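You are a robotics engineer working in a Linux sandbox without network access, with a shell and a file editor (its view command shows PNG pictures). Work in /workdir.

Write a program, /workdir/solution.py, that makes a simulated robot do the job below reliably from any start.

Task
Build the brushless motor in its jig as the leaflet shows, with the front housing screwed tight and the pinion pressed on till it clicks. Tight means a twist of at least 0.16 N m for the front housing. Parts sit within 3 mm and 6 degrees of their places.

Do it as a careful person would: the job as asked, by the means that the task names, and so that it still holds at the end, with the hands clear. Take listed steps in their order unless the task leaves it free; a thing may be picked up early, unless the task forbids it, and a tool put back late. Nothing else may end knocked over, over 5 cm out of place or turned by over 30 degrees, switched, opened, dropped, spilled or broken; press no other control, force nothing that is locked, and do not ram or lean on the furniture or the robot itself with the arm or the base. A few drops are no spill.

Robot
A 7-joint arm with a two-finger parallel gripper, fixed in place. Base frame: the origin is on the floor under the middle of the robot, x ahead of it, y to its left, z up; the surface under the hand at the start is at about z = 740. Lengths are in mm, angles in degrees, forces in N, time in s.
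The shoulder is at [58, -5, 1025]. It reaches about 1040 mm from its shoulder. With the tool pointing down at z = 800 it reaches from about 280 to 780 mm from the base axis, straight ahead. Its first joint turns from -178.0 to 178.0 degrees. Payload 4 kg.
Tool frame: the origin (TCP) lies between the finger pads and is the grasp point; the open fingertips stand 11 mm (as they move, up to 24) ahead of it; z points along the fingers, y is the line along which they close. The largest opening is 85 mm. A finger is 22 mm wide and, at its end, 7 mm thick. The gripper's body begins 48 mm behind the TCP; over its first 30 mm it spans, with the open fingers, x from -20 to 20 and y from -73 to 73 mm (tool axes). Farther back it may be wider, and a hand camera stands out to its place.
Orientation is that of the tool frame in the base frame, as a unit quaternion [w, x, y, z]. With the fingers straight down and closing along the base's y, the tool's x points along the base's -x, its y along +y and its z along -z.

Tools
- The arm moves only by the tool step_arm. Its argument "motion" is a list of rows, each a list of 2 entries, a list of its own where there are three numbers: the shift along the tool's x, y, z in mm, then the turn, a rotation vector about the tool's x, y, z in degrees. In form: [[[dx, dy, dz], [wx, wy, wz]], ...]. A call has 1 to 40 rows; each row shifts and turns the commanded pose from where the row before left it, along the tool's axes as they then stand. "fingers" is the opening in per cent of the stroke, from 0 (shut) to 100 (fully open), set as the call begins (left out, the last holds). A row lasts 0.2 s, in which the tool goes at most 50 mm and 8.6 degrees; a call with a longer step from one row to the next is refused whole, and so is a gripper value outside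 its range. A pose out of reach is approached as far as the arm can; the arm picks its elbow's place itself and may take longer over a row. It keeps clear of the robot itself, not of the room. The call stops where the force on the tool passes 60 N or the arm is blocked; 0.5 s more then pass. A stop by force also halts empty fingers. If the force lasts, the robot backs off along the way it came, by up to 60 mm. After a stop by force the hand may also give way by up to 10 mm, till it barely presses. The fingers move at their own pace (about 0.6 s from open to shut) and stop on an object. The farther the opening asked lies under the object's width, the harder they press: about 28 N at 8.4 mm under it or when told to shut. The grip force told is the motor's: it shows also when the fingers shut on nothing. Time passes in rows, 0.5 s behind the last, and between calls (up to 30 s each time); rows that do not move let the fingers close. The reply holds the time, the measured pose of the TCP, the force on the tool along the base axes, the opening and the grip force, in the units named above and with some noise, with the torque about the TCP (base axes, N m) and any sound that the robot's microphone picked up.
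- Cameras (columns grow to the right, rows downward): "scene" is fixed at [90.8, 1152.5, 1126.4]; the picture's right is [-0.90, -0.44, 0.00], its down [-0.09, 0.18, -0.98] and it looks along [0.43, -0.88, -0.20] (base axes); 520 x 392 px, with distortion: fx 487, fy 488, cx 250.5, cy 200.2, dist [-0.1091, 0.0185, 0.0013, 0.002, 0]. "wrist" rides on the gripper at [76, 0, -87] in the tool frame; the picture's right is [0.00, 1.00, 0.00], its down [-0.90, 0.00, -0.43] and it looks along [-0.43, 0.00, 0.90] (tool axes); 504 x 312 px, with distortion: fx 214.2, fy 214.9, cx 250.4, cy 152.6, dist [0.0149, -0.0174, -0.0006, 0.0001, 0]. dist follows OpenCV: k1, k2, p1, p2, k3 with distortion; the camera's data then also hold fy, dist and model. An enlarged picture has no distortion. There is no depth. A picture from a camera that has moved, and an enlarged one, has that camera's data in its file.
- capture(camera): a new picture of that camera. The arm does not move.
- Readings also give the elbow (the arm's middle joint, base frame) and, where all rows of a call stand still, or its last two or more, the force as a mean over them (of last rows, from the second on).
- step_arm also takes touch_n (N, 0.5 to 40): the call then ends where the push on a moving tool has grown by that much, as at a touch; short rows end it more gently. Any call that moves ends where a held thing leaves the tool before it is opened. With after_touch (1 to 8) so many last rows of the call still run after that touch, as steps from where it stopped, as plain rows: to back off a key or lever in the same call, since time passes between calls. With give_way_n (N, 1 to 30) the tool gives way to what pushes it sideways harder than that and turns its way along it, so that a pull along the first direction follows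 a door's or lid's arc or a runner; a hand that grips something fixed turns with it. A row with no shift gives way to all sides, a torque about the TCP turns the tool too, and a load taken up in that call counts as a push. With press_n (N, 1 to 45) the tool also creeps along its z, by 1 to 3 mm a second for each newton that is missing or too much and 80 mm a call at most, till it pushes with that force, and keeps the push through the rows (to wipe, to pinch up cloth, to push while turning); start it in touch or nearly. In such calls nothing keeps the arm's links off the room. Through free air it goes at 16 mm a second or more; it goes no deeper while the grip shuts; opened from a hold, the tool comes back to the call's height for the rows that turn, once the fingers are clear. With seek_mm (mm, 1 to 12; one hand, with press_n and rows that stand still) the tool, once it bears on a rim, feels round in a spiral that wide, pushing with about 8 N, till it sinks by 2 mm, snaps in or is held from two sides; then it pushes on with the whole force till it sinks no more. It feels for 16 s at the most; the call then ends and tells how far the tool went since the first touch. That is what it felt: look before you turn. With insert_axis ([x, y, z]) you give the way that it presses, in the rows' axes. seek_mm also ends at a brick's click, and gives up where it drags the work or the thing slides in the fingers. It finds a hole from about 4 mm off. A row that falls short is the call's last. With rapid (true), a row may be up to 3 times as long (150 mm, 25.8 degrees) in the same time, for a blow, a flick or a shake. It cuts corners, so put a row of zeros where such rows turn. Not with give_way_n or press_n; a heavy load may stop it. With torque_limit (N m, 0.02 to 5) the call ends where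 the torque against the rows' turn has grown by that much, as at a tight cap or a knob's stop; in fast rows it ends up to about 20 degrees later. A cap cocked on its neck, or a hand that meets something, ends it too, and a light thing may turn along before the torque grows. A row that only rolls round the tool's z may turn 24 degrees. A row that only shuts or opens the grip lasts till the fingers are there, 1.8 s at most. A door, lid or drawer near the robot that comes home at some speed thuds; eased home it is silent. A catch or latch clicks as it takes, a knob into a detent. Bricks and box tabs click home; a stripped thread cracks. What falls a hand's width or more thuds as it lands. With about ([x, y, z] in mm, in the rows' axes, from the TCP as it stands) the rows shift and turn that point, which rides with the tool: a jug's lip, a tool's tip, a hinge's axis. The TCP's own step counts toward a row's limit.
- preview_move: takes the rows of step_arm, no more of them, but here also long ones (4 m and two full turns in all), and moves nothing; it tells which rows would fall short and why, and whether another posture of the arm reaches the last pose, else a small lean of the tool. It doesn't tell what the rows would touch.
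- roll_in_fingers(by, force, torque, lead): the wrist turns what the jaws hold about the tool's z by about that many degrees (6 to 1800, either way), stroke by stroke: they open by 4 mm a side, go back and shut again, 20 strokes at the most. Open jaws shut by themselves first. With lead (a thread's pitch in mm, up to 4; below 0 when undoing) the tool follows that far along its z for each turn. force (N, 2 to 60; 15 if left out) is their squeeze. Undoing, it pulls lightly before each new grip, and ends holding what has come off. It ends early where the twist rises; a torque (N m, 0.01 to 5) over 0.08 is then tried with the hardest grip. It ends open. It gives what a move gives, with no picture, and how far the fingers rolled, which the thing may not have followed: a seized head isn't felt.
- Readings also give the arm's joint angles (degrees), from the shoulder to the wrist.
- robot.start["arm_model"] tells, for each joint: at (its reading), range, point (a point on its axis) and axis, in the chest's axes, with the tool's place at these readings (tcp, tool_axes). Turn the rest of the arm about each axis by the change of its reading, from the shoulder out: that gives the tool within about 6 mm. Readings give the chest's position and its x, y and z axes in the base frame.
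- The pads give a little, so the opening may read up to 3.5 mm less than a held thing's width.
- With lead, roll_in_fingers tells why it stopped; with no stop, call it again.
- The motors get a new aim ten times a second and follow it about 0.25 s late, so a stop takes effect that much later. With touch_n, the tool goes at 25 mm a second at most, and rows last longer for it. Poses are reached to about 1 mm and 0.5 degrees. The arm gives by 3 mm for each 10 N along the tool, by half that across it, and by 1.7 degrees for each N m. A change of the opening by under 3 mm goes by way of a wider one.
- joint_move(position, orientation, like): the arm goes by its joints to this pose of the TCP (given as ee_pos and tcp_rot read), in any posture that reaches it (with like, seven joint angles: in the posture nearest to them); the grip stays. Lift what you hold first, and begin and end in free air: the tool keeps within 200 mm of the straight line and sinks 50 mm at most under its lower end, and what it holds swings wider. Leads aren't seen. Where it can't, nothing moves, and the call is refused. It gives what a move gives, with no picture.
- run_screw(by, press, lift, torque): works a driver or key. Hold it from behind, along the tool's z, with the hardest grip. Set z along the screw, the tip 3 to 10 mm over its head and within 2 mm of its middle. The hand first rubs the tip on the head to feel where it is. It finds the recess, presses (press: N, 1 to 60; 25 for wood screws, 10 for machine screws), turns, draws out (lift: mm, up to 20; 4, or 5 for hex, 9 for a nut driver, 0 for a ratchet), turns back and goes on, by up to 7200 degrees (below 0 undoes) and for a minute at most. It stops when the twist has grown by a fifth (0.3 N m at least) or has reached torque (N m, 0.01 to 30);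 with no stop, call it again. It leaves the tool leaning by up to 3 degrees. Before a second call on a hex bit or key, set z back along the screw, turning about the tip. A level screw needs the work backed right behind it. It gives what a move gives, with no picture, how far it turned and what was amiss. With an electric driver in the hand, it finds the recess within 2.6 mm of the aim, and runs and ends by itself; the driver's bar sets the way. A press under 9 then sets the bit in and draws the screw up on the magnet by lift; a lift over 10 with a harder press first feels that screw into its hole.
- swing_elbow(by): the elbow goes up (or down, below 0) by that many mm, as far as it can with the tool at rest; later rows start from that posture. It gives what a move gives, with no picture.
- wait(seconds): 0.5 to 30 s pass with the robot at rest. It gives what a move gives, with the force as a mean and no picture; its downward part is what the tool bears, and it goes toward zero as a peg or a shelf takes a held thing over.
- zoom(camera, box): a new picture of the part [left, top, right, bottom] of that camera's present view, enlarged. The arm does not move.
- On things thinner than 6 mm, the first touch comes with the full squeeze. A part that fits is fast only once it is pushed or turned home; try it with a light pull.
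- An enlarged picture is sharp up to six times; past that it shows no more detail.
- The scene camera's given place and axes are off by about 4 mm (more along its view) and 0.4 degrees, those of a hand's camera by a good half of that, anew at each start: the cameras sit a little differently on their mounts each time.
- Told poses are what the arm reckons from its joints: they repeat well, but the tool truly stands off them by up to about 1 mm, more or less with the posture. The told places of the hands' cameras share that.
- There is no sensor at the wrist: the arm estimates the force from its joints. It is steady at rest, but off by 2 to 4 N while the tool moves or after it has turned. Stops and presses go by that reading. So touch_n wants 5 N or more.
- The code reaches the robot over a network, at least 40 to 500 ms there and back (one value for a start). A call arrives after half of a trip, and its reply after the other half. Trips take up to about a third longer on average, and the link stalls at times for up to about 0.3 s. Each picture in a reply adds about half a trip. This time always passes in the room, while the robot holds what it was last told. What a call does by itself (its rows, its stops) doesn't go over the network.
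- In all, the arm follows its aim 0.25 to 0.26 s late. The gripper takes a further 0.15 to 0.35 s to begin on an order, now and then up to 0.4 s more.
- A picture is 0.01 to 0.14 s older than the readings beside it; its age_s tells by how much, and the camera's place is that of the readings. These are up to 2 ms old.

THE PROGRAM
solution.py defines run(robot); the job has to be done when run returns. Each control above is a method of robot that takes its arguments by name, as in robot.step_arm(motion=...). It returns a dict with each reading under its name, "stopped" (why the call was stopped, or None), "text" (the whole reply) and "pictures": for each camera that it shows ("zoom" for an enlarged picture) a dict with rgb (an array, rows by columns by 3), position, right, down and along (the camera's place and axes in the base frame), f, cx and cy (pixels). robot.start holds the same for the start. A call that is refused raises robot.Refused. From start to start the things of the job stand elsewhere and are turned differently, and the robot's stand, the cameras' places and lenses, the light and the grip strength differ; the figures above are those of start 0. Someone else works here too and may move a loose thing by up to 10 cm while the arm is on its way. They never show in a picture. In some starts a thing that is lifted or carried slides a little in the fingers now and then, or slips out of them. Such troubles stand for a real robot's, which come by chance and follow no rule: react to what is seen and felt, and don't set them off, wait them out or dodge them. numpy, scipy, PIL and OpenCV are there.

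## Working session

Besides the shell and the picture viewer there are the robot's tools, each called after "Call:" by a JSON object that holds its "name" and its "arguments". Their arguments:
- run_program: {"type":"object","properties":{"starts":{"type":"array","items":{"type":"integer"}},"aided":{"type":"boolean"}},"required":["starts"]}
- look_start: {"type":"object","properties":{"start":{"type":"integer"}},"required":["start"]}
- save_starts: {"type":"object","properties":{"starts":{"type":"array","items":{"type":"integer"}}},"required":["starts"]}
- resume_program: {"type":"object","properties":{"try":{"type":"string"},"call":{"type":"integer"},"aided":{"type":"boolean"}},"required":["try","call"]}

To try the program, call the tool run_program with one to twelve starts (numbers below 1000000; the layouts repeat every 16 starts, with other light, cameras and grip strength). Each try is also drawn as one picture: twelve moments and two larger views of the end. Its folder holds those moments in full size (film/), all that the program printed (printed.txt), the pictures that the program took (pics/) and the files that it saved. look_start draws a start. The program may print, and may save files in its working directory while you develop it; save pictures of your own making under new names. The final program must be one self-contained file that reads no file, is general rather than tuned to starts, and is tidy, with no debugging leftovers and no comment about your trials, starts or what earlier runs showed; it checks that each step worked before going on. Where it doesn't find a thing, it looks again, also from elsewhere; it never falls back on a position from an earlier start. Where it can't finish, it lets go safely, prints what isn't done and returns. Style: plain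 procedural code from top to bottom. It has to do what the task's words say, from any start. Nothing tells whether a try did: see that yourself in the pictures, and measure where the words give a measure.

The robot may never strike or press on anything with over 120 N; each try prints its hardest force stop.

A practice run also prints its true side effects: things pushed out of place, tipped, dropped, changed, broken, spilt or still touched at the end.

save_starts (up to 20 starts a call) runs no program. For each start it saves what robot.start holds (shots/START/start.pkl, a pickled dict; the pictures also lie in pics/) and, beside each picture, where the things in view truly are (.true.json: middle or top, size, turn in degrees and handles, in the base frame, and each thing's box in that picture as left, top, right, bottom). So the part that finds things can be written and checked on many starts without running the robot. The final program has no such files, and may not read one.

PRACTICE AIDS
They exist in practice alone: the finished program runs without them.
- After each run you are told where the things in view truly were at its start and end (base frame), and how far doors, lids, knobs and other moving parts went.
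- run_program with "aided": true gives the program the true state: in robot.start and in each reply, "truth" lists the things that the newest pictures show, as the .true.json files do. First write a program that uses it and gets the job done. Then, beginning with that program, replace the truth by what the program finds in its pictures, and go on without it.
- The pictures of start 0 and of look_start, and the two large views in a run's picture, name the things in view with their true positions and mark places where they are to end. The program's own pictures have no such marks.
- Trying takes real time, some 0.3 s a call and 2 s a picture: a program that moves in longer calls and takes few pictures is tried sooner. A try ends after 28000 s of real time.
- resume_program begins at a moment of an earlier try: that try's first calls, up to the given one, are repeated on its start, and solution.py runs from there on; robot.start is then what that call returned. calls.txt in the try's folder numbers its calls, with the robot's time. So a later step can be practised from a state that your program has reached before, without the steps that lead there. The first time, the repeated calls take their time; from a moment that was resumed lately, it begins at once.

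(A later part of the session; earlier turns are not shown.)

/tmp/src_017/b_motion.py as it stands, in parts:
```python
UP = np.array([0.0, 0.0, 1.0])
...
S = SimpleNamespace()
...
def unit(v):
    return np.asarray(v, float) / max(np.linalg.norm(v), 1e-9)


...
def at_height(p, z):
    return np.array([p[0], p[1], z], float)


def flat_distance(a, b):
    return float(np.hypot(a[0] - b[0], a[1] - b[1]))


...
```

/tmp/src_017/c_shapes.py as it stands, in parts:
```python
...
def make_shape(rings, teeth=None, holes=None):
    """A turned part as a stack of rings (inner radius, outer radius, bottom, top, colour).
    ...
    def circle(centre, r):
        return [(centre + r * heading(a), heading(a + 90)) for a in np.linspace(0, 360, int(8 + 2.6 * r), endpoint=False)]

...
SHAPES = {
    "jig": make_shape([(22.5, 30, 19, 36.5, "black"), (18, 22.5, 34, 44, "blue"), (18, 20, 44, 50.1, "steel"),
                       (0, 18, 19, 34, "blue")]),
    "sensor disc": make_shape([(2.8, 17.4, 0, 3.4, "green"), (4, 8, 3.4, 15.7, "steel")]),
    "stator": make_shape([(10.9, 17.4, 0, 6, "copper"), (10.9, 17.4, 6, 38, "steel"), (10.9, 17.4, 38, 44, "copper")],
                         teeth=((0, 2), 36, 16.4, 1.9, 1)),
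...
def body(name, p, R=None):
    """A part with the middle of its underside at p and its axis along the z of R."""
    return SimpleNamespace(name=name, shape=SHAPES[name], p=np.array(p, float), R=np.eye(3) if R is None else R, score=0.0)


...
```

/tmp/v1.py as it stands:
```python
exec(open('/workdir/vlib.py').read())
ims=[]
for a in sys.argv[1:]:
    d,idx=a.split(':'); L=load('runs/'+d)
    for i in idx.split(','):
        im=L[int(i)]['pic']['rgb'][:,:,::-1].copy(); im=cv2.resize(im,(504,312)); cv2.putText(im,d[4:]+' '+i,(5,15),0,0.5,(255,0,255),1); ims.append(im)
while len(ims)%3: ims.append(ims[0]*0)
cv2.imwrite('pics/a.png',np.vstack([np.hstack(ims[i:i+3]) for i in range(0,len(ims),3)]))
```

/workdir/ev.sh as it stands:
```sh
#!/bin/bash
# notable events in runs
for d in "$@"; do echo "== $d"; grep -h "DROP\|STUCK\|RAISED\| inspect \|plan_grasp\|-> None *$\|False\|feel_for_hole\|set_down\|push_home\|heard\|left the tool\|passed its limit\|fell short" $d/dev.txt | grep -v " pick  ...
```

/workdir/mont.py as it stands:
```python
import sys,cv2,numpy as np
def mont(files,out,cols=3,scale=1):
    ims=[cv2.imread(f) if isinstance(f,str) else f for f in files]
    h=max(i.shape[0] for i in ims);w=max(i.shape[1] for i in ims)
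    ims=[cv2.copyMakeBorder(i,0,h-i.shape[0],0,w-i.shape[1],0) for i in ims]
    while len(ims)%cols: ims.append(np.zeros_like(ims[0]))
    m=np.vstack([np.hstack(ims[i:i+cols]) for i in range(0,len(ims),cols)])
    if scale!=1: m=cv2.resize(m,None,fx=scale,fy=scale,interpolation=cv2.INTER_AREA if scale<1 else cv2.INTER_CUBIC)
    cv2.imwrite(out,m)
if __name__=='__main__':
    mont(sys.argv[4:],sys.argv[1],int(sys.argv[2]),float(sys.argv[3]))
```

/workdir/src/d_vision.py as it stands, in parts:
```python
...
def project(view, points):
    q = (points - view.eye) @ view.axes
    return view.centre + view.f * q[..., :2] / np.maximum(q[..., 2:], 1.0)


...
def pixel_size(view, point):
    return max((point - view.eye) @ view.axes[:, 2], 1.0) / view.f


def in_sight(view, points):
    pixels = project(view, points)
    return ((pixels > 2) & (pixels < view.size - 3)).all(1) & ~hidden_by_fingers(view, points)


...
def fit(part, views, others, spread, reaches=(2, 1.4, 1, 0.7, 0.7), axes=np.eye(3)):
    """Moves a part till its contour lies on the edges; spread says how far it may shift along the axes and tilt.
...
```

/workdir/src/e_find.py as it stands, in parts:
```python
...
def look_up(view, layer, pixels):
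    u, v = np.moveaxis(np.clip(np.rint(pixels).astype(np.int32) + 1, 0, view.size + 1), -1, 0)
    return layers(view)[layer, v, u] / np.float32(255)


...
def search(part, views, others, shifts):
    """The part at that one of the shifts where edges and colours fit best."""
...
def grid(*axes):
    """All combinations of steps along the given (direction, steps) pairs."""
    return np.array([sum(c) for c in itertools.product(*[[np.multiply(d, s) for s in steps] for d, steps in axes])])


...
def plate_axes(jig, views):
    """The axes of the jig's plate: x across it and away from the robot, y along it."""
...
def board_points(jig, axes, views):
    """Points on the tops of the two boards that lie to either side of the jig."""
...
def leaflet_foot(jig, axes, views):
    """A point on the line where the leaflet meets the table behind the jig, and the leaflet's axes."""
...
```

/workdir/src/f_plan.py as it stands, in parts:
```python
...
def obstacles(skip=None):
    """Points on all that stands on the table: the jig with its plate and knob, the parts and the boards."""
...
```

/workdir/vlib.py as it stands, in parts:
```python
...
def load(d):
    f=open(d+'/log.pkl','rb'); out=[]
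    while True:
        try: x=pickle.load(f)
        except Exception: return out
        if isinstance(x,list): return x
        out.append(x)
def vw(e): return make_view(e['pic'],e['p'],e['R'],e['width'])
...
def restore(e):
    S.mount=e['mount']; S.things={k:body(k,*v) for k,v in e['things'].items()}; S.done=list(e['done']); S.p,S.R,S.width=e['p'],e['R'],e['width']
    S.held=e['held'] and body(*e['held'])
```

```bash
cd /workdir; W=200 ./ev.sh runs/018_start204 runs/018_start205 | cut -c1-200 | head -90; tail -30 runs/018_start204/dev.txt | cut -c1-260
```

```text
== runs/018_start204
  70.3 insp <sensor disc [549.3, 367.1, 755.8] tilt 0.0 b-135 s 0.72 err[0.3, 0.1, -0.2] t0 y97>  
 112.8 insp <stator [697.5, 143.2, 761.5] tilt 0.0 b-103 s 0.71 err[0.5, 0.2, -0.5] t0 y179>  
 154.7 insp <rotor [589.6, -177.5, 776.6] tilt 0.0 b149 s 0.73 err[0.6, 0.5, -0.4] t0 y-131>
 206.0 insp <cooling fan [516.6, -55.7, 761.7] tilt 0.0 b-85 s 0.81 err[0.6, 0.3, 0.7] t0 y-99>
 251.6 insp <front housing [614.5, -25.5, 776.0] tilt 0.0 b-100 s 0.79 err[0.5, 0.5, -0.0] t0 y-24>
 465.0 insp None
 490.6 insp <heat sink [706.9, 476.7, 758.9] tilt 13.5 b14 err[0.9, 0.7, -0.1] t14 y43>
 490.6    plan <grip w 58 slant 17 roll -7 open 74 cost 53>  
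 513.5 set_down RAISED Stuck('there is no room to put the heat sink down')
 513.5 set_down RAISED Stuck('there is no room to put the heat sink down')
== runs/018_start205
  63.3 insp <sensor disc [503.7, -562.1, 748.4] tilt 0.0 b61 s 0.70 err[-1.3, -0.1, 0.4] t0 y-70>  
 102.7 insp <stator [407.3, -257.2, 761.9] tilt 0.0 b-122 s 0.65 err[-0.7, -1.2, -0.1] t0 y117>
 147.9 insp <rotor [151.5, -527.3, 776.6] tilt 0.0 b45 s 0.67 err[-0.5, -0.3, -0.4] t0 y-100>
 203.1 insp <cooling fan [202.4, -650.1, 761.8] tilt 0.0 b-133 s 0.84 err[-0.6, -0.1, 0.8] t0 y-131>
 251.4 insp <front housing [331.2, -618.5, 776.4] tilt 0.0 b-127 s 0.75 err[-0.8, -0.5, 0.4] t0 y-6>
 447.7 insp <heat sink [637.2, -404.0, 761.3] tilt 0.0 b12 s 0.84 err[-0.8, -1.0, 0.3] t0 y-175>
 512.8 insp <pinion [232.8, -715.6, 756.3] tilt 0.0 b5 s 0.82 err[-1.2, 0.4, 0.3] t0 y-90>
 512.8    plan <grip w 20 slant 5 roll 16 open 36 cost 7>  
 532.7    #311 joint_move  [286.8, -626.6, 831.9] F [0.3, 0.4, 0.6] Mz -0.01 w 0.0 20.8 q [-70, 56, 1, 56, -3, 63, 19] stopped: the held thing left the tool; the commanded pose is now the measured one
 535.2 aim_over_jig RAISED Again('the pinion slipped out of the fingers')
 547.9 insp <pinion [271.0, -617.6, 750.2] tilt 0.0 b-151 s 0.75 err[-1.0, 0.4, -5.8] t180 y92>
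 547.9    plan None
 571.2 insp <pinion [270.9, -617.6, 750.2] tilt 0.0 b-20 s 0.76 err[-1.1, 0.4, -5.8] t180 y92>
 571.2    plan None
 595.6 insp <pinion [271.0, -617.5, 749.9] tilt 0.0 b-45 s 0.76 err[-1.0, 0.5, -6.1] t180 y92>
 595.6    plan None
 619.1 insp <pinion [271.0, -617.5, 750.0] tilt 0.0 b-32 s 0.75 err[-1.0, 0.5, -6.0] t180 y92>
 619.1    plan None
 642.4 insp <pinion [271.0, -617.6, 750.0] tilt 0.0 b-26 s 0.75 err[-1.0, 0.4, -6.0] t180 y92>
 642.4    plan None
 665.5 insp <pinion [271.1, -617.7, 750.4] tilt 0.0 b-25 s 0.76 err[-0.9, 0.3, -5.6] t180 y92>
 665.5    plan <grip w 20 slant 46 roll -127 open 46 cost 129>
 697.8 pick RAISED Again('the fingers met something beside the pinion')
 712.4 insp <pinion [271.0, -617.4, 750.0] tilt 0.0 b-140 s 0.67 err[-1.0, 0.6, -6.0] t180 y92>
 712.4    plan None
 735.1 insp <pinion [271.3, -617.4, 755.3] tilt 180.0 b142 s 0.72 err[-0.7, 0.6, -0.7] t180 y92>
 735.1    plan <grip w 20 slant 38 roll -64 open 36 cost 257>  
 753.9 pick RAISED Again('the fingers met something beside the pinion')
 767.9 insp <pinion [271.1, -617.6, 755.2] tilt 180.0 b146 s 0.70 err[-0.9, 0.4, -0.8] t180 y92>
 767.9    plan <grip w 20 slant 38 roll -61 open 36 cost 257>  
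 780.5 pick RAISED Again('the fingers met something beside the pinion')
 795.5 insp <pinion [271.1, -617.7, 749.7] tilt 0.0 b-154 s 0.66 err[-0.9, 0.3, -6.3] t180 y92>
 795.5    plan None
 819.2 insp <pinion [271.2, -617.6, 749.7] tilt 0.0 b-154 s 0.67 err[-0.8, 0.4, -6.3] t180 y92>
 819.2    plan None
 842.3 insp <pinion [271.5, -617.4, 754.9] tilt 180.0 b71 s 0.72 err[-0.5, 0.6, -1.1] t180 y92>
 842.3    plan <grip w 20 slant 38 roll 61 open 36 cost 259>  
 863.5 pick RAISED Again('the fingers met something beside the pinion')
 876.2 insp <pinion [271.1, -617.9, 749.8] tilt 0.0 b144 s 0.65 err[-0.9, 0.1, -6.2] t180 y92>
 876.2    plan None
 900.6 insp <pinion [271.2, -617.6, 750.2] tilt 0.0 b81 s 0.65 err[-0.8, 0.4, -5.8] t180 y92>
 900.6    plan None
 924.1 insp <pinion [271.1, -618.0, 749.9] tilt 0.0 b-150 s 0.66 err[-0.9, 0.0, -6.1] t180 y92>
 924.1    plan None
 948.3 insp <pinion [271.0, -617.9, 755.8] tilt 180.0 b11 s 0.71 err[-1.0, 0.1, -0.2] t180 y92>
 948.3    plan <grip w 20 slant 38 roll 55 open 36 cost 266>  
 962.9 pick RAISED Again('the fingers met something beside the pinion')
 978.3 insp <pinion [270.9, -617.8, 755.4] tilt 180.0 b-8 s 0.71 err[-1.1, 0.2, -0.6] t180 y92>
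 978.3    plan <grip w 20 slant 38 roll -55 open 36 cost 268>  
 996.2 pick RAISED Again('the fingers met something beside the pinion')
1011.1 insp <pinion [271.3, -617.6, 755.2] tilt 180.0 b100 s 0.73 err[-0.7, 0.4, -0.8] t180 y92>
1011.1    plan <grip w 20 slant 20 roll 94 open 36 cost 291>  
1031.7 pick RAISED Again('the fingers met something beside the pinion')
1044.9 insp <pinion [271.3, -617.9, 756.0] tilt 180.0 b5 s 0.70 err[-0.7, 0.1, 0.0] t180 y92>
1044.9    plan <grip w 20 slant 20 roll 51 open 36 cost 291>  
1056.2 pick RAISED Again('the fingers met something beside the pinion')
 443.7    #264 zoom 54
 446.1    #266 zoom 55
 462.6    #268 zoom 56
 465.0    #270 zoom 57
 465.0 inspect heat sink -> None (20.0s) 
 479.0    #273 zoom 58
 479.0 candidates heat sink -> [<heat sink [695.5, 466.4, 774.3] tilt 90.3 b32 s 0.32 err[-10.5, -9.6, 15.3] t14 y43>]  
 480.7    #275 zoom 59
 484.6    #278 zoom 60
 484.6 candidates heat sink -> [<heat sink [703.0, 463.6, 773.9] tilt 88.4 b-121 s 0.41 err[-3.0, -12.4, 14.9] t14 y43>]  
 488.2    #281 zoom 61
 490.6    #283 zoom 62
 490.6 inspect heat sink -> <heat sink [706.9, 476.7, 758.9] tilt 13.5 b14 s 0.00 err[0.9, 0.7, -0.1] t14 y43> (1.9s) 
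 490.6 plan_grasp <heat sink [706.9, 476.7, 758.9] tilt 13.5 b14 s 0.00 err[0.9, 0.7, -0.1] t14 y43> -> <grip w 58 slant 17 roll -7 open 74 cost 53>  
 490.6    #284 step_arm {'fingers': 87.05882352941177} [615.5, 411.4, 870.5] F [0.0, -0.1, 0.5] Mz 0.05 w 74.9 0.2 q [37, 64, 1, 31, -1, 85, -90]
 499.0    #286 zoom 63
 499.0 find_again <heat sink [706.9, 476.7, 758.9] tilt 13.5 b14 s 0.00 err[0.9, 0.7, -0.1] t14 y43> -> <heat sink [706.3, 476.6, 759.0] tilt 13.6 b14 s 0.87 err[0.3, 0.6, 0.0] t14 y43>  
 503.2    #292 step_arm {'touch_n': 7} [707.0, 475.4, 782.8] F [-1.8, -0.1, -0.3] Mz 0.02 w 74.9 0.0 q [36, 74, -1, 27, 0, 62, -8]
 506.4    #293 zoom 64
 506.4 find_again <heat sink [706.3, 476.6, 759.0] tilt 13.6 b14 s 0.87 err[0.3, 0.6, 0.0] t14 y43> -> <heat sink [706.3, 476.3, 759.2] tilt 13.6 b14 s 0.85 err[0.3, 0.3, 0.2] t14 y43>  
 509.6    #298 step_arm {'fingers': 0.0} [707.1, 475.2, 784.5] F [-1.3, 1.4, 1.6] Mz -0.09 w 57.3 37.7 q [35, 73, -1, 29, 0, 60, -8]
 511.7    #299 step_arm {'touch_n': 8} [706.8, 475.4, 804.4] F [1.2, -0.3, 0.8] Mz 0.04 w 57.3 37.3 q [36, 72, -1, 28, 0, 63, -8]
 513.5 pick  -> None  held <heat sink [-7.7, 0.0, 24.2] tilt 149.6 b0 s 0.00> world <heat sink [705.9, 476.7, 779.1] tilt 13.7 b14 s 0.00 err[-0.1, 0.7, -0.9] t14 y44>
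 513.5 aim_over_jig  -> None  
 513.5 insert  -> False  
 513.5 set_down RAISED Stuck('there is no room to put the heat sink down')
 513.5 set_down RAISED Stuck('there is no room to put the heat sink down')
 513.5    #300 step_arm {'touch_n': 6} [707.5, 475.2, 784.2] F [0.9, 0.8, 1.2] Mz 0.02 w 57.3 37.8 q [35, 74, -1, 28, 0, 61, -8] stopped in row 11: the force on the tool changed by as much as was asked; the commanded pose now lies on the row's line, as far alo
 517.0    #301 step_arm {'fingers': 81.52941176470588} [706.9, 474.7, 784.3] F [0.1, 1.1, 1.7] Mz 0.09 w 70.6 0.1 q [35, 73, -1, 29, 0, 60, -8]
 523.9 mount [ 3.73 -1.86 -1.62  0.01  0.02 -0.  ]
```

```bash
cd /workdir && awk '$1>530 && $1<785' runs/018_start205/dev.txt | cut -c1-250; rm -f pics/a.png; grep -n "zoom" runs/018_start205/dev.txt | awk '$2>540 && $2<760' | tr '\n' ' '
```

```text
 530.4 pick  -> None  held <pinion [-0.0, 0.0, 19.0] tilt 175.0 b0 s 0.00> world <pinion [232.3, -716.1, 778.7] tilt 0.2 b27 s 0.00 err[-0.7, -0.1, 0.7] t0 y-90>
 532.7    #311 joint_move {'position': [341.68080262047243, -537.9020670539644, 865.0254491509434]} [286.8, -626.6, 831.9] F [0.3, 0.4, 0.6] Mz -0.01 w 0.0 20.8 q [-70, 56, 1, 56, -3, 63, 19] stopped: the held thing left the tool; the commanded pose 
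 533.5    #312 step_arm {'fingers': 32.94117647058824} [287.0, -626.5, 831.8] F [0.5, 0.3, 0.2] Mz -0.02 w 28.1 0.0 q [-70, 56, 1, 56, -3, 63, 19]
 535.2 aim_over_jig RAISED Again('the pinion slipped out of the fingers')
 535.2 insert RAISED Again('the pinion slipped out of the fingers')
 541.0    #316 zoom 63
 541.0 check_jig  -> None  
 544.8    #319 zoom 64
 547.9    #321 zoom 65
 547.9 inspect pinion -> <pinion [271.0, -617.6, 750.2] tilt 0.0 b-151 s 0.75 err[-1.0, 0.4, -5.8] t180 y92> (1.9s) 
 547.9 plan_grasp <pinion [271.0, -617.6, 750.2] tilt 0.0 b-151 s 0.75 err[-1.0, 0.4, -5.8] t180 y92> -> None (9.2s) 
 565.1    #325 zoom 66
 565.1 check_jig  -> None  
 569.0    #328 zoom 67
 571.2    #330 zoom 68
 571.2 inspect pinion -> <pinion [270.9, -617.6, 750.2] tilt 0.0 b-20 s 0.76 err[-1.1, 0.4, -5.8] t180 y92> (2.2s) 
 571.2 plan_grasp <pinion [270.9, -617.6, 750.2] tilt 0.0 b-20 s 0.76 err[-1.1, 0.4, -5.8] t180 y92> -> None (9.4s) 
 588.6    #334 zoom 69
 588.6 check_jig  -> None  
 592.6    #337 zoom 70
 595.6    #339 zoom 71
 595.6 inspect pinion -> <pinion [271.0, -617.5, 749.9] tilt 0.0 b-45 s 0.76 err[-1.0, 0.5, -6.1] t180 y92> (1.8s) 
 595.6 plan_grasp <pinion [271.0, -617.5, 749.9] tilt 0.0 b-45 s 0.76 err[-1.0, 0.5, -6.1] t180 y92> -> None (9.2s) 
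 612.9    #343 zoom 72
 612.9 check_jig  -> None  
 616.7    #346 zoom 73
 619.1    #348 zoom 74
 619.1 inspect pinion -> <pinion [271.0, -617.5, 750.0] tilt 0.0 b-32 s 0.75 err[-1.0, 0.5, -6.0] t180 y92> (1.9s) 
 619.1 plan_grasp <pinion [271.0, -617.5, 750.0] tilt 0.0 b-32 s 0.75 err[-1.0, 0.5, -6.0] t180 y92> -> None (9.2s) 
 636.2    #352 zoom 75
 636.2 check_jig  -> None  
 640.2    #355 zoom 76
 642.4    #357 zoom 77
 642.4 inspect pinion -> <pinion [271.0, -617.6, 750.0] tilt 0.0 b-26 s 0.75 err[-1.0, 0.4, -6.0] t180 y92> (1.8s) 
 642.4 plan_grasp <pinion [271.0, -617.6, 750.0] tilt 0.0 b-26 s 0.75 err[-1.0, 0.4, -6.0] t180 y92> -> None (9.1s) 
 659.3    #361 zoom 78
 659.3 check_jig  -> None  
 663.3    #364 zoom 79
 665.5    #366 zoom 80
 665.5 inspect pinion -> <pinion [271.1, -617.7, 750.4] tilt 0.0 b-25 s 0.76 err[-0.9, 0.3, -5.6] t180 y92> (1.9s) 
 665.5 plan_grasp <pinion [271.1, -617.7, 750.4] tilt 0.0 b-25 s 0.76 err[-0.9, 0.3, -5.6] t180 y92> -> <grip w 20 slant 46 roll -127 open 46 cost 129> (9.5s) 
 665.5    #367 step_arm {'fingers': 54.11764705882353} [268.2, -607.6, 870.3] F [0.7, -1.3, 0.4] Mz -0.13 w 45.9 0.1 q [-71, 54, 1, 53, -1, 73, 0]
 688.6    #371 zoom 81
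 688.6 find_again <pinion [271.1, -617.7, 750.4] tilt 0.0 b-25 s 0.76 err[-0.9, 0.3, -5.6] t180 y92> -> <pinion [271.1, -617.3, 750.4] tilt 0.0 b-96 s 0.71 err[-0.9, 0.7, -5.6] t180 y92>  
 693.1    #377 step_arm {'touch_n': 7} [283.9, -603.2, 777.4] F [1.3, -1.2, 1.9] Mz -0.16 w 45.9 0.8 q [-50, 61, -1, 79, 63, 54, -127] stopped in row 9: the force on the tool changed by as much as was asked; the commanded pose now lies on the row's l
 697.8 pick RAISED Again('the fingers met something beside the pinion')
 706.9    #383 zoom 82
 706.9 check_jig  -> None  
 710.1    #386 zoom 83
 712.4    #388 zoom 84
 712.4 inspect pinion -> <pinion [271.0, -617.4, 750.0] tilt 0.0 b-140 s 0.67 err[-1.0, 0.6, -6.0] t180 y92> (1.9s) 
 712.4 plan_grasp <pinion [271.0, -617.4, 750.0] tilt 0.0 b-140 s 0.67 err[-1.0, 0.6, -6.0] t180 y92> -> None (9.3s) 
 728.9    #392 zoom 85
 728.9 check_jig  -> None  
 732.9    #395 zoom 86
 735.1    #397 zoom 87
 735.1 inspect pinion -> <pinion [271.3, -617.4, 755.3] tilt 180.0 b142 s 0.72 err[-0.7, 0.6, -0.7] t180 y92> (2.2s) 
 735.1 plan_grasp <pinion [271.3, -617.4, 755.3] tilt 180.0 b142 s 0.72 err[-0.7, 0.6, -0.7] t180 y92> -> <grip w 20 slant 38 roll -64 open 36 cost 257>  
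 735.1    #398 step_arm {'fingers': 42.35294117647059} [280.9, -613.7, 870.4] F [0.7, 0.1, 2.9] Mz -0.09 w 35.9 0.1 q [-69, 56, 4, 49, -3, 75, -89]
 743.9    #401 zoom 88
 743.9 find_again <pinion [271.3, -617.4, 755.3] tilt 180.0 b142 s 0.72 err[-0.7, 0.6, -0.7] t180 y92> -> <pinion [272.5, -617.9, 755.3] tilt 180.0 b19 s 0.74 err[0.5, 0.1, -0.7] t180 y92>  
 749.3    #407 step_arm {'touch_n': 7} [251.8, -613.8, 778.9] F [-1.5, 1.5, 1.9] Mz -0.02 w 35.9 0.6 q [-89, 58, 1, 77, -53, 50, -64] stopped in row 9: the force on the tool changed by as much as was asked; the commanded pose now lies on the row's li
 753.9 pick RAISED Again('the fingers met something beside the pinion')
 761.8    #412 zoom 89
 761.8 check_jig  -> None  
 765.6    #415 zoom 90
 767.9    #417 zoom 91
 767.9 inspect pinion -> <pinion [271.1, -617.6, 755.2] tilt 180.0 b146 s 0.70 err[-0.9, 0.4, -0.8] t180 y92> (2.4s) 
 767.9 plan_grasp <pinion [271.1, -617.6, 755.2] tilt 180.0 b146 s 0.70 err[-0.9, 0.4, -0.8] t180 y92> -> <grip w 20 slant 38 roll -61 open 36 cost 257>  
 774.0    #420 zoom 92
 774.0 find_again <pinion [271.1, -617.6, 755.2] tilt 180.0 b146 s 0.70 err[-0.9, 0.4, -0.8] t180 y92> -> <pinion [272.0, -617.0, 755.2] tilt 180.0 b5 s 0.73 err[-0.0, 1.0, -0.8] t180 y92>  
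 776.0    #423 step_arm {'touch_n': 7} [249.8, -625.7, 782.5] F [-0.1, -2.4, 0.9] Mz 0.02 w 35.9 0.1 q [-90, 72, -1, 42, -35, 81, -61] stopped in row 9: the force on the tool changed by as much as was asked; the commanded pose now lies on the row's l
 780.5 pick RAISED Again('the fingers met something beside the pinion')
225: 541.0    #316 zoom 63 227: 544.8    #319 zoom 64 228: 547.9    #321 zoom 65 231: 565.1    #325 zoom 66 233: 569.0    #328 zoom 67 234: 571.2    #330 zoom 68 237: 588.6    #334 zoom 69 239: 592.6    #337 zoom 70 240: 595.6    #339 zoom 71 243: 612.9    #343 zoom 72 245: 616.7    #346 zoom 73 246: 619.1    #348 zoom 74 249: 636.2    #352 zoom 75 251: 640.2    #355 zoom 76 252: 642.4    #357 zoom 77 255: 659.3    #361 zoom 78 257: 663.3    #364 zoom 79 258: 665.5    #366 zoom 80 262: 688.6    #371 zoom 81 266: 706.9    #383 zoom 82 268: 710.1    #386 zoom 83 269: 712.4    #388 zoom 84 272: 728.9    #392 zoom 85 274: 732.9    #395 zoom 86 275: 735.1    #397 zoom 87 279: 743.9    #401 zoom 88 
```

```bash
cd /workdir && rm -f pics/a.png && OMP_NUM_THREADS=1 python /tmp/v1.py 018_start205:64,65,81,86,87,88 018_start204:2,3,4,5,6,7
```

```text
(no output)
```

View /workdir/pics/a.png

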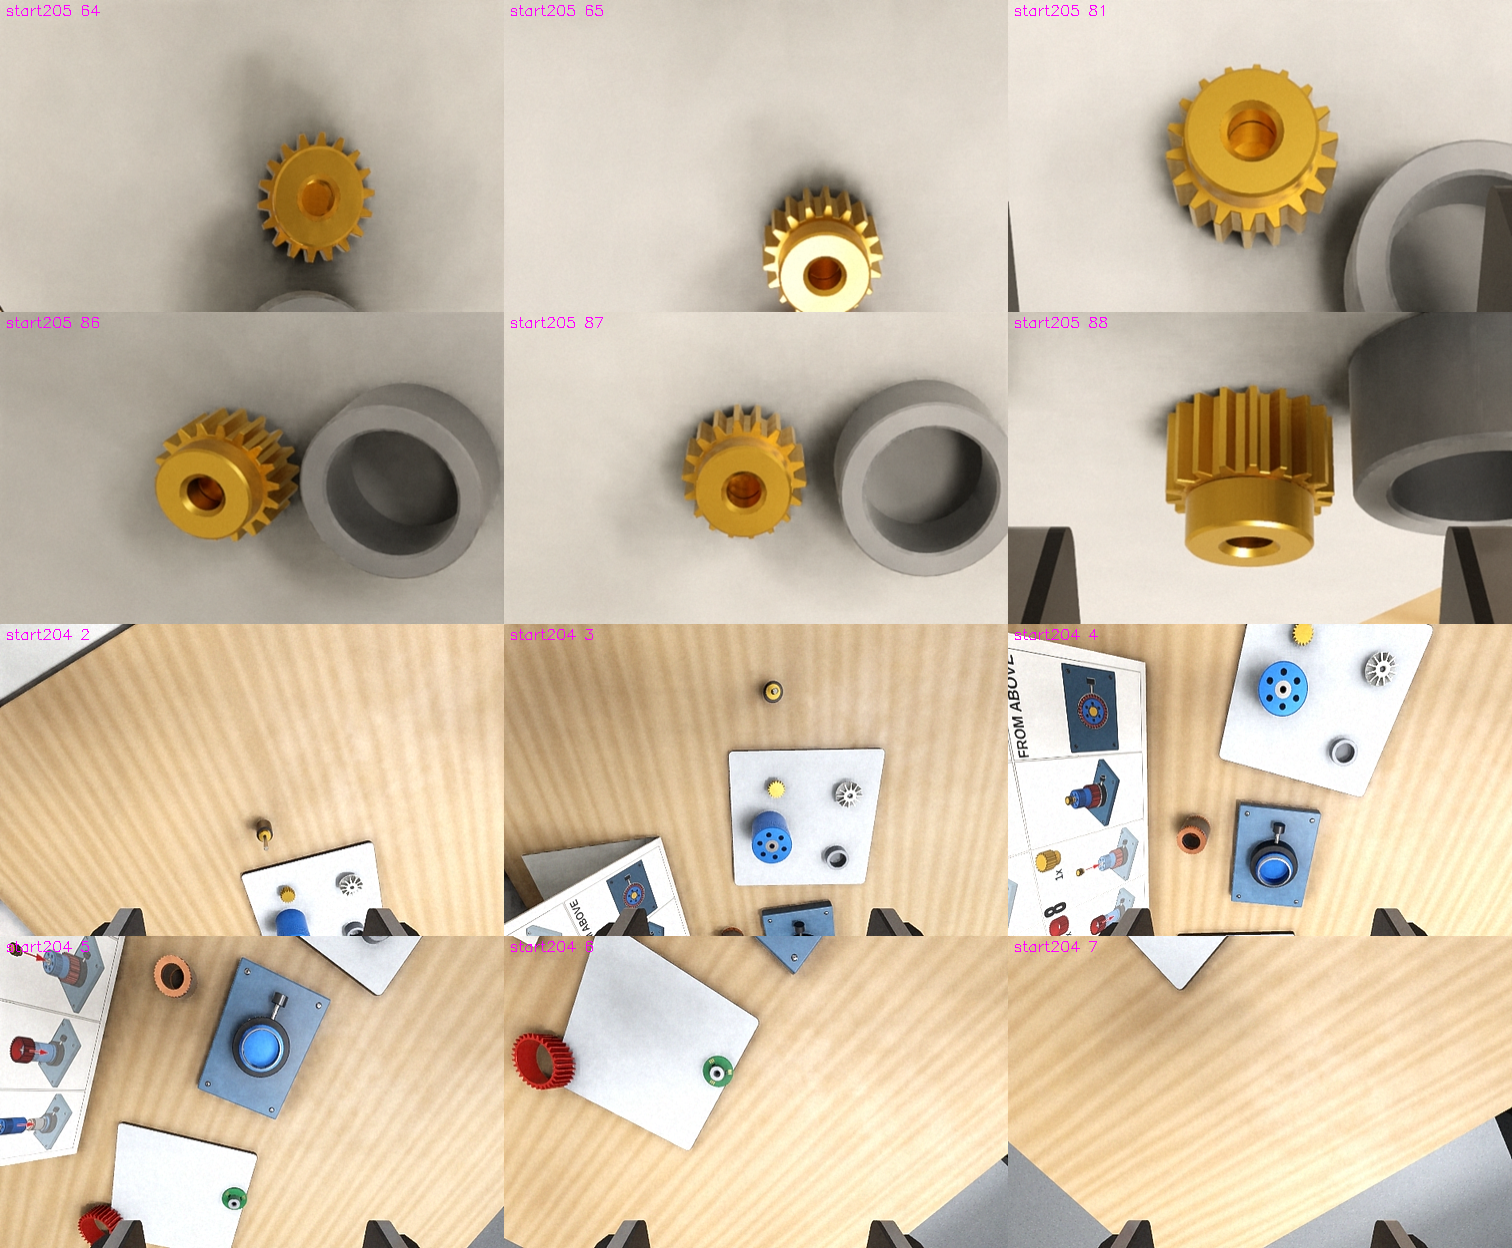

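```bash
cd /workdir && cat > /tmp/f1.py <<'EOF'
exec(open('/workdir/vlib.py').read())
def setup(d):
    L=load(d); k=next(i for i,e in enumerate(L) if 'jig' in e['things'])
    restore(L[k+4]); S.survey=[vw(e) for e in L[k-8:k]]; jig=S.things['jig']
    S.jig_axes=plate_axes(jig,S.survey); S.leaflet=leaflet_foot(jig,S.jig_axes,S.survey); S.boards=board_points(jig,S.jig_axes,S.survey)
    S.reply={'joint angles':[0]*7}; S.failed=[]
    return L
if __name__=='__main__':
  for d in sys.argv[1:]:
    L=setup(d); name='heat sink'
    points, room = obstacles(name), SHAPES[name].radius + 22
    patch = grid(([1, 0, 0], np.arange(-room, room, 2)), ([0, 1, 0], np.arange(-room, room, 2)))
    spots = grid(([1, 0, 0], np.arange(-200, 41, 30)), ([0, 1, 0], np.arange(-330, 331, 30))) @ S.jig_axes.T+S.things['jig'].p
    out=[];n1=n2=0
    for spot in spots:
        views = [view for view in S.survey if in_sight(view, spot + patch[::37]).all()]
        ok=420 < flat_distance(spot, S.shoulder) < 640 and np.hypot(*(points - spot)[:, :2].T).min() > room + 15
        n1+=ok
        if views and ok:
            e=look_up(views[-1], np.arange(8)[:, None], project(views[-1], spot + patch)).max(0)
            out.append(((e>0.4).mean().round(4),(e>0.6).mean().round(4),np.median(e).round(2)))
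    print(d,n1,len(out),[tuple(map(float,o)) for o in out[:8]])
EOF
OMP_NUM_THREADS=1 python /tmp/f1.py runs/018_start2*
```

```text
runs/018_start200 26 26 [(0.0035, 0.0, 0.07999999821186066), (0.0035, 0.0, 0.07999999821186066), (0.0177, 0.0, 0.10999999940395355), (0.0158, 0.0, 0.11999999731779099), (0.0204, 0.0, 0.10999999940395355), (0.1077, 0.0596, 0.11999999731779099), (0.2664, 0.1784, 0.1899999976158142), (0.3868, 0.2691, 0.27000001072883606)]
runs/018_start201 22 22 [(0.0012, 0.0, 0.09000000357627869), (0.0023, 0.0, 0.09000000357627869), (0.0004, 0.0, 0.10000000149011612), (0.0008, 0.0, 0.10999999940395355), (0.0015, 0.0, 0.11999999731779099), (0.0058, 0.0, 0.12999999523162842), (0.0004, 0.0, 0.10000000149011612), (0.0008, 0.0, 0.09000000357627869)]
runs/018_start202 20 20 [(0.1876, 0.1253, 0.15000000596046448), (0.0077, 0.0, 0.10000000149011612), (0.0104, 0.0, 0.09000000357627869), (0.0096, 0.0, 0.10999999940395355), (0.0069, 0.0, 0.10999999940395355), (0.0096, 0.0, 0.10999999940395355), (0.0254, 0.0, 0.12999999523162842), (0.0381, 0.0, 0.15000000596046448)]
runs/018_start203 33 33 [(0.0065, 0.0, 0.09000000357627869), (0.0046, 0.0, 0.09000000357627869), (0.0, 0.0, 0.07000000029802322), (0.0012, 0.0, 0.07999999821186066), (0.0012, 0.0, 0.09000000357627869), (0.03, 0.0, 0.11999999731779099), (0.0323, 0.0, 0.11999999731779099), (0.0023, 0.0, 0.07000000029802322)]
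runs/018_start204 30 30 [(0.0208, 0.0008, 0.10000000149011612), (0.0165, 0.0, 0.10000000149011612), (0.0158, 0.0, 0.10000000149011612), (0.0277, 0.0, 0.09000000357627869), (0.0238, 0.0, 0.09000000357627869), (0.0188, 0.0, 0.09000000357627869), (0.0269, 0.0, 0.10000000149011612), (0.0377, 0.0, 0.10999999940395355)]
runs/018_start205 26 26 [(0.0, 0.0, 0.09000000357627869), (0.0, 0.0, 0.09000000357627869), (0.0008, 0.0, 0.09000000357627869), (0.0012, 0.0, 0.09000000357627869), (0.0, 0.0, 0.07000000029802322), (0.005, 0.0, 0.10999999940395355), (0.0131, 0.0, 0.10999999940395355), (0.0211, 0.0, 0.12999999523162842)]
runs/018_start206 40 40 [(0.0027, 0.0, 0.05999999865889549), (0.0023, 0.0, 0.05999999865889549), (0.0012, 0.0, 0.05999999865889549), (0.0, 0.0, 0.07000000029802322), (0.0, 0.0, 0.07000000029802322), (0.0004, 0.0, 0.07000000029802322), (0.0, 0.0, 0.07000000029802322), (0.0008, 0.0, 0.07000000029802322)]
runs/018_start207 36 36 [(0.0, 0.0, 0.07999999821186066), (0.0, 0.0, 0.09000000357627869), (0.0, 0.0, 0.05000000074505806), (0.0, 0.0, 0.05000000074505806), (0.0, 0.0, 0.05999999865889549), (0.0, 0.0, 0.07000000029802322), (0.0, 0.0, 0.07000000029802322), (0.1126, 0.0673, 0.09000000357627869)]
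runs/018_start208 35 35 [(0.0054, 0.0, 0.10999999940395355), (0.005, 0.0, 0.10999999940395355), (0.0012, 0.0, 0.10999999940395355), (0.0008, 0.0, 0.09000000357627869), (0.0008, 0.0, 0.09000000357627869), (0.0012, 0.0, 0.09000000357627869), (0.0012, 0.0, 0.09000000357627869), (0.0031, 0.0, 0.09000000357627869)]
runs/018_start209 8 8 [(0.0158, 0.0081, 0.10000000149011612), (0.0085, 0.0, 0.10999999940395355), (0.0119, 0.0, 0.12999999523162842), (0.0062, 0.0, 0.10000000149011612), (0.0169, 0.0035, 0.10000000149011612), (0.0088, 0.0, 0.10999999940395355), (0.0096, 0.0, 0.10999999940395355), (0.0246, 0.0, 0.11999999731779099)]
runs/018_start210 34 34 [(0.0238, 0.0, 0.10999999940395355), (0.0054, 0.0, 0.07999999821186066), (0.0088, 0.0, 0.07999999821186066), (0.0096, 0.0, 0.09000000357627869), (0.0104, 0.0, 0.09000000357627869), (0.0135, 0.0, 0.09000000357627869), (0.0146, 0.0, 0.10999999940395355), (0.0042, 0.0, 0.07000000029802322)]
runs/018_start211 9 9 [(0.0031, 0.0, 0.07000000029802322), (0.0035, 0.0, 0.07000000029802322), (0.0046, 0.0, 0.07999999821186066), (0.0058, 0.0, 0.09000000357627869), (0.0027, 0.0, 0.05999999865889549), (0.0019, 0.0, 0.07000000029802322), (0.0023, 0.0, 0.07000000029802322), (0.0042, 0.0, 0.07000000029802322)]
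```

```bash
cd /workdir && cat > /tmp/c1.py <<'EOF'
exec(open('/tmp/f1.py').read().split("if __name__")[0])
SHAPES['cup']=make_shape([(10.7,14.7,0,15,'steel')])
import re
ims=[]
for d in sorted(glob.glob('runs/018_start2*')):
    L=setup(d); out=[]
    for B in np.split(S.boards,2):
        c=B.mean(0); ax=unit(B[31]-B[0]); A=np.array([ax,np.cross(UP,ax),UP]).T
        views=sorted([v for v in S.survey if in_sight(v,B).mean()>0.5],key=lambda v:flat_distance(v.eye,c))[:2]
        st=np.arange(-76,77,1.5); shifts=grid((A[:,0],st),(A[:,1],st))
        t=time.time(); p=body('cup',c)
        if not views: continue
        tot=0
        best=search(p,views,(),shifts); f=fit(best,views,(),(3,3,0.1,0.01,0.01),(2,1.4,1))
        out.append('%s s%.2f f%.2f %.1fs'%(((f.p-c)@A).round(0)[:2],best.score,f.score,time.time()-t))
        fan=S.things.get('cooling fan')
        if flat_distance(fan.p,c)<120: out.append('fan %s'%((fan.p-c)@A).round(0))
    print(d,*out)
EOF
OMP_NUM_THREADS=1 python /tmp/c1.py; grep -n "zoom" runs/018_start206/dev.txt | awk '$2>440' | tr '\n' ' '; grep -n "candidates" runs/01[678]*/dev.txt | cut -c1-90 | head -40
```

```text
runs/018_start200 [-44.  46.] s0.17 f0.50 0.3s fan [-46. -39.  -2.] [-76. -76.] s0.05 f0.09 0.3s
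runs/018_start201 [-44.  46.] s0.17 f0.58 0.3s fan [-53. -44.  -1.] [-75.  69.] s0.05 f0.14 0.2s
runs/018_start202 [-45.  46.] s0.16 f0.57 0.2s fan [-48. -30.  -2.] [74. 69.] s0.05 f0.10 0.2s
runs/018_start203 [-46.  44.] s0.17 f0.62 0.2s fan [-56. -53.  14.] [-43. -15.] s0.16 f0.37 0.2s
runs/018_start204 [-44.  46.] s0.17 f0.65 0.2s fan [-54. -32.  -2.] [-75. -23.] s0.16 f0.42 0.2s
runs/018_start205 [-45.  44.] s0.16 f0.62 0.3s fan [-56. -50.  12.] [ 75. -28.] s0.09 f0.22 0.2s
runs/018_start206 [-46.  46.] s0.14 f0.56 0.4s fan [-50. -42.  -1.] [-76. -76.] s0.04 f0.11 0.2s
runs/018_start207 [-43.  46.] s0.14 f0.60 0.2s fan [-46. -38.  -2.] [42. 38.] s0.14 f0.38 0.2s
runs/018_start208 [-44.  47.] s0.17 f0.54 0.2s fan [-54. -54.  13.] [-75.  61.] s0.10 f0.25 0.2s
runs/018_start209 [-45.  45.] s0.18 f0.56 0.2s fan [-54. -41.  -2.] [-17. -20.] s0.16 f0.34 0.2s
runs/018_start210 [-43.  47.] s0.18 f0.54 0.2s fan [-54. -42.  -1.] [-8. 41.] s0.11 f0.23 0.2s
runs/018_start211 [-44.  46.] s0.17 f0.59 0.2s fan [-51. -36.  -1.] [-41. -50.] s0.09 f0.20 0.3s
183: 521.2    #240 zoom 56 184: 524.1    #242 zoom 57 187: 534.7    #245 zoom 58 190: 539.6    #248 zoom 59 194: 547.2    #252 zoom 60 198: 553.8    #256 zoom 61 201: 563.0    #262 zoom 62 202: 565.6    #264 zoom 63 206: 573.7    #267 zoom 64 209: 581.4    #273 zoom 65 218: 602.8    #287 zoom 66 220: 607.7    #290 zoom 67 221: 611.0    #292 zoom 68 223: 624.9    #295 zoom 69 225: 629.2    #298 zoom 70 226: 632.1    #300 zoom 71 230: 639.5    #303 zoom 72 233: 644.0    #306 zoom 73 238: 653.5    #312 zoom 74 250: 686.5    #332 zoom 75 251: 689.4    #334 zoom 76 253: 693.9    #337 zoom 77 254: 696.8    #339 zoom 78 258: 703.5    #342 zoom 79 261: 712.7    #349 zoom 80 266: 732.2    #362 zoom 81 276: 747.9    #372 zoom 82 277: 750.8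    #374 zoom 83 runs/016_start1/dev.txt:11:  20.3 candidates sensor disc -> [<sensor disc [579.0, 361.8, 7
runs/016_start1/dev.txt:12:  20.3 candidates stator -> [<stator [457.3, 333.7, 765.0] tilt
runs/016_start1/dev.txt:13:  20.3 candidates rotor -> [<rotor [497.8, 200.6, 781.9] tilt 1
runs/016_start1/dev.txt:14:  20.3 candidates cooling fan -> [<cooling fan [520.6, -51.4, 7
runs/016_start1/dev.txt:15:  20.3 candidates front housing -> [<front housing [607.8, 8.1,
runs/016_start1/dev.txt:16:  20.3 candidates heat sink -> [<heat sink [666.1, 397.3, 759.1
runs/016_start1/dev.txt:17:  20.3 candidates pinion -> [<pinion [607.1, -60.7, 753.0] tilt
runs/016_start1/dev.txt:70: 168.2 candidates stator -> [<stator [504.7, 232.1, 761.6] tilt
runs/016_start10/dev.txt:14:  28.3 candidates sensor disc -> [<sensor disc [704.3, 348.6, 
runs/016_start10/dev.txt:15:  28.3 candidates stator -> [<stator [489.3, 470.5, 762.8] til
runs/016_start10/dev.txt:16:  28.3 candidates rotor -> [<rotor [727.3, -93.5, 782.6] tilt 
runs/016_start10/dev.txt:17:  28.3 candidates cooling fan -> [<cooling fan [541.4, -124.8,
runs/016_start10/dev.txt:18:  28.3 candidates front housing -> [<front housing [631.9, 47.
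runs/016_start10/dev.txt:19:  28.3 candidates heat sink -> [<heat sink [419.9, 201.3, 756.
runs/016_start10/dev.txt:20:  28.3 candidates pinion -> [<pinion [628.1, -129.1, 754.6] ti
runs/016_start10/dev.txt:179: 401.1 candidates front housing -> [<front housing [722.6, 10
runs/016_start11/dev.txt:11:  22.2 candidates sensor disc -> [<sensor disc [600.5, 222.5, 
runs/016_start11/dev.txt:12:  22.2 candidates stator -> [<stator [740.9, 35.2, 765.9] tilt
runs/016_start11/dev.txt:13:  22.2 candidates rotor -> [<rotor [542.4, -285.5, 782.5] tilt
runs/016_start11/dev.txt:14:  22.2 candidates cooling fan -> [<cooling fan [595.8, -228.8,
runs/016_start11/dev.txt:15:  22.2 candidates front housing -> [<front housing [700.2, -13
runs/016_start11/dev.txt:16:  22.2 candidates heat sink -> [<heat sink [621.5, 144.5, 759.
runs/016_start11/dev.txt:17:  22.2 candidates pinion -> [<pinion [680.6, -236.4, 753.9] ti
runs/016_start11/dev.txt:239: 639.5 candidates pinion -> [<pinion [676.9, -155.3, 753.5] t
runs/016_start11/dev.txt:262: 685.8 candidates pinion -> [<pinion [685.0, -131.3, 754.1] t
runs/016_start13/dev.txt:11:  19.7 candidates sensor disc -> [<sensor disc [498.4, -563.9,
runs/016_start13/dev.txt:12:  19.7 candidates stator -> [<stator [405.4, -265.3, 766.8] ti
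runs/016_start13/dev.txt:13:  19.7 candidates rotor -> [<rotor [148.7, -530.3, 782.8] tilt
runs/016_start13/dev.txt:14:  19.7 candidates cooling fan -> [<cooling fan [203.5, -653.9,
runs/016_start13/dev.txt:15:  19.7 candidates front housing -> [<front housing [331.2, -62
runs/016_start13/dev.txt:16:  19.7 candidates heat sink -> [<heat sink [639.8, -407.0, 757
runs/016_start13/dev.txt:17:  19.7 candidates pinion -> [<pinion [232.3, -718.6, 753.8] ti
runs/016_start13/dev.txt:97: 209.5 candidates rotor -> [<rotor [322.9, -526.3, 754.9] tilt
runs/016_start14/dev.txt:11:  31.8 candidates sensor disc -> [<sensor disc [608.9, 420.2, 
runs/016_start14/dev.txt:12:  31.8 candidates stator -> [<stator [561.1, 73.0, 766.3] tilt
runs/016_start14/dev.txt:13:  31.8 candidates rotor -> [<rotor [594.5, -59.1, 782.4] tilt 
runs/016_start14/dev.txt:14:  31.8 candidates cooling fan -> [<cooling fan [635.1, -136.9,
runs/016_start14/dev.txt:15:  31.8 candidates front housing -> [<front housing [704.3, -24
runs/016_start14/dev.txt:16:  31.8 candidates heat sink -> [<heat sink [549.9, 292.3, 760.
runs/016_start14/dev.txt:17:  31.8 candidates pinion -> [<pinion [704.2, -157.6, 753.2] ti
```

```bash
cd /workdir && sed -n 228,240p runs/016_start11/dev.txt | cut -c1-120; grep -n "zoom" runs/016_start11/dev.txt | awk '$2>600 && $2<700' | tr '\n' ' '; cat > /tmp/c2.py <<'EOF'
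exec(open('/tmp/f1.py').read().split("if __name__")[0])
ims=[]
for d in ['runs/016_start11','runs/018_start205','runs/018_start206','runs/016_start14']:
    L=load(d); k=next(i for i,e in enumerate(L) if 'cooling fan' in e['things'] and e['done']==['sensor disc','stator','rotor'] and e['held'] is None and abs(e['things']['cooling fan'][0][2]-757)<1.5 )
    c=L[k]['things']['cooling fan'][0]; n=0
    for i,e in enumerate(L):
        if 'cooling fan' in e['done']:
            S.mount=e['mount']; v=vw(e)
            if in_sight(v,np.array([c,c+[15,0,0],c-[15,0,0],c+[0,15,0],c-[0,15,0]])).all() and n<3:
                n+=1; px=project(v,c); s=25/pixel_size(v,c)
                M=np.array([[150/s,0,150-px[0]*150/s],[0,150/s,150-px[1]*150/s]])
                im=cv2.warpAffine(np.ascontiguousarray(v.rgb[:,:,::-1]),M,(300,300),flags=cv2.INTER_CUBIC)
                for z in (748,756.5,766):
                    q=project(v,at_height(c,z)); cv2.circle(im,tuple((M@[*q,1]).astype(int).tolist()),2,(0,0,255),-1)
                cv2.putText(im,'%s %d'%(d[5:],i),(5,15),0,0.5,(255,0,255),1); ims.append(im)
while len(ims)%4: ims.append(ims[0]*0)
cv2.imwrite('pics/a.png',np.vstack([np.hstack(ims[i:i+4]) for i in range(0,len(ims),4)]))
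EOF
rm -f pics/a.png; OMP_NUM_THREADS=1 python /tmp/c2.py
```

```text
 604.1 plan_grasp <pinion [680.1, -238.3, 755.7] tilt 0.0 s 0.83 err[0.1, -0.3, -0.3] t0 y-90> -> <grip lean 0 slant 0 r
 604.1    #318 step_arm {'fingers': 42.35294117647059} [671.5, -239.9, 869.9] F [0.1, 0.6, 0.3] Mz -0.11 w 35.9 0.1 q [-
 611.5    #320 zoom 67
 611.5 find_again <pinion [680.1, -238.3, 755.7] tilt 0.0 s 0.83 err[4.1, -83.3, -0.3] t0 y-99> -> <pinion [680.1, -238.
 613.3 pick RAISED Again('the pinion is no longer where it was')
 620.7    #325 zoom 68
 620.7 check_jig  -> None  
 625.2    #328 zoom 69
 627.9    #330 zoom 70
 627.9 inspect pinion -> None (1.6s) 
 639.5    #333 zoom 71
 639.5 candidates pinion -> [<pinion [676.9, -155.3, 753.5] tilt 2.5 s 0.65 err[0.9, -0.3, -2.5] t0 y-99>]  
 643.7    #336 zoom 72
225: 601.3    #315 zoom 65 226: 604.1    #317 zoom 66 230: 611.5    #320 zoom 67 233: 620.7    #325 zoom 68 235: 625.2    #328 zoom 69 236: 627.9    #330 zoom 70 238: 639.5    #333 zoom 71 240: 643.7    #336 zoom 72 241: 646.4    #338 zoom 73 244: 650.4    #340 zoom 74 247: 658.9    #347 zoom 75 256: 675.8    #360 zoom 76 258: 678.4    #362 zoom 77 259: 680.9    #364 zoom 78 261: 685.8    #367 zoom 79 263: 689.9    #370 zoom 80 264: 692.5    #372 zoom 81 
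```

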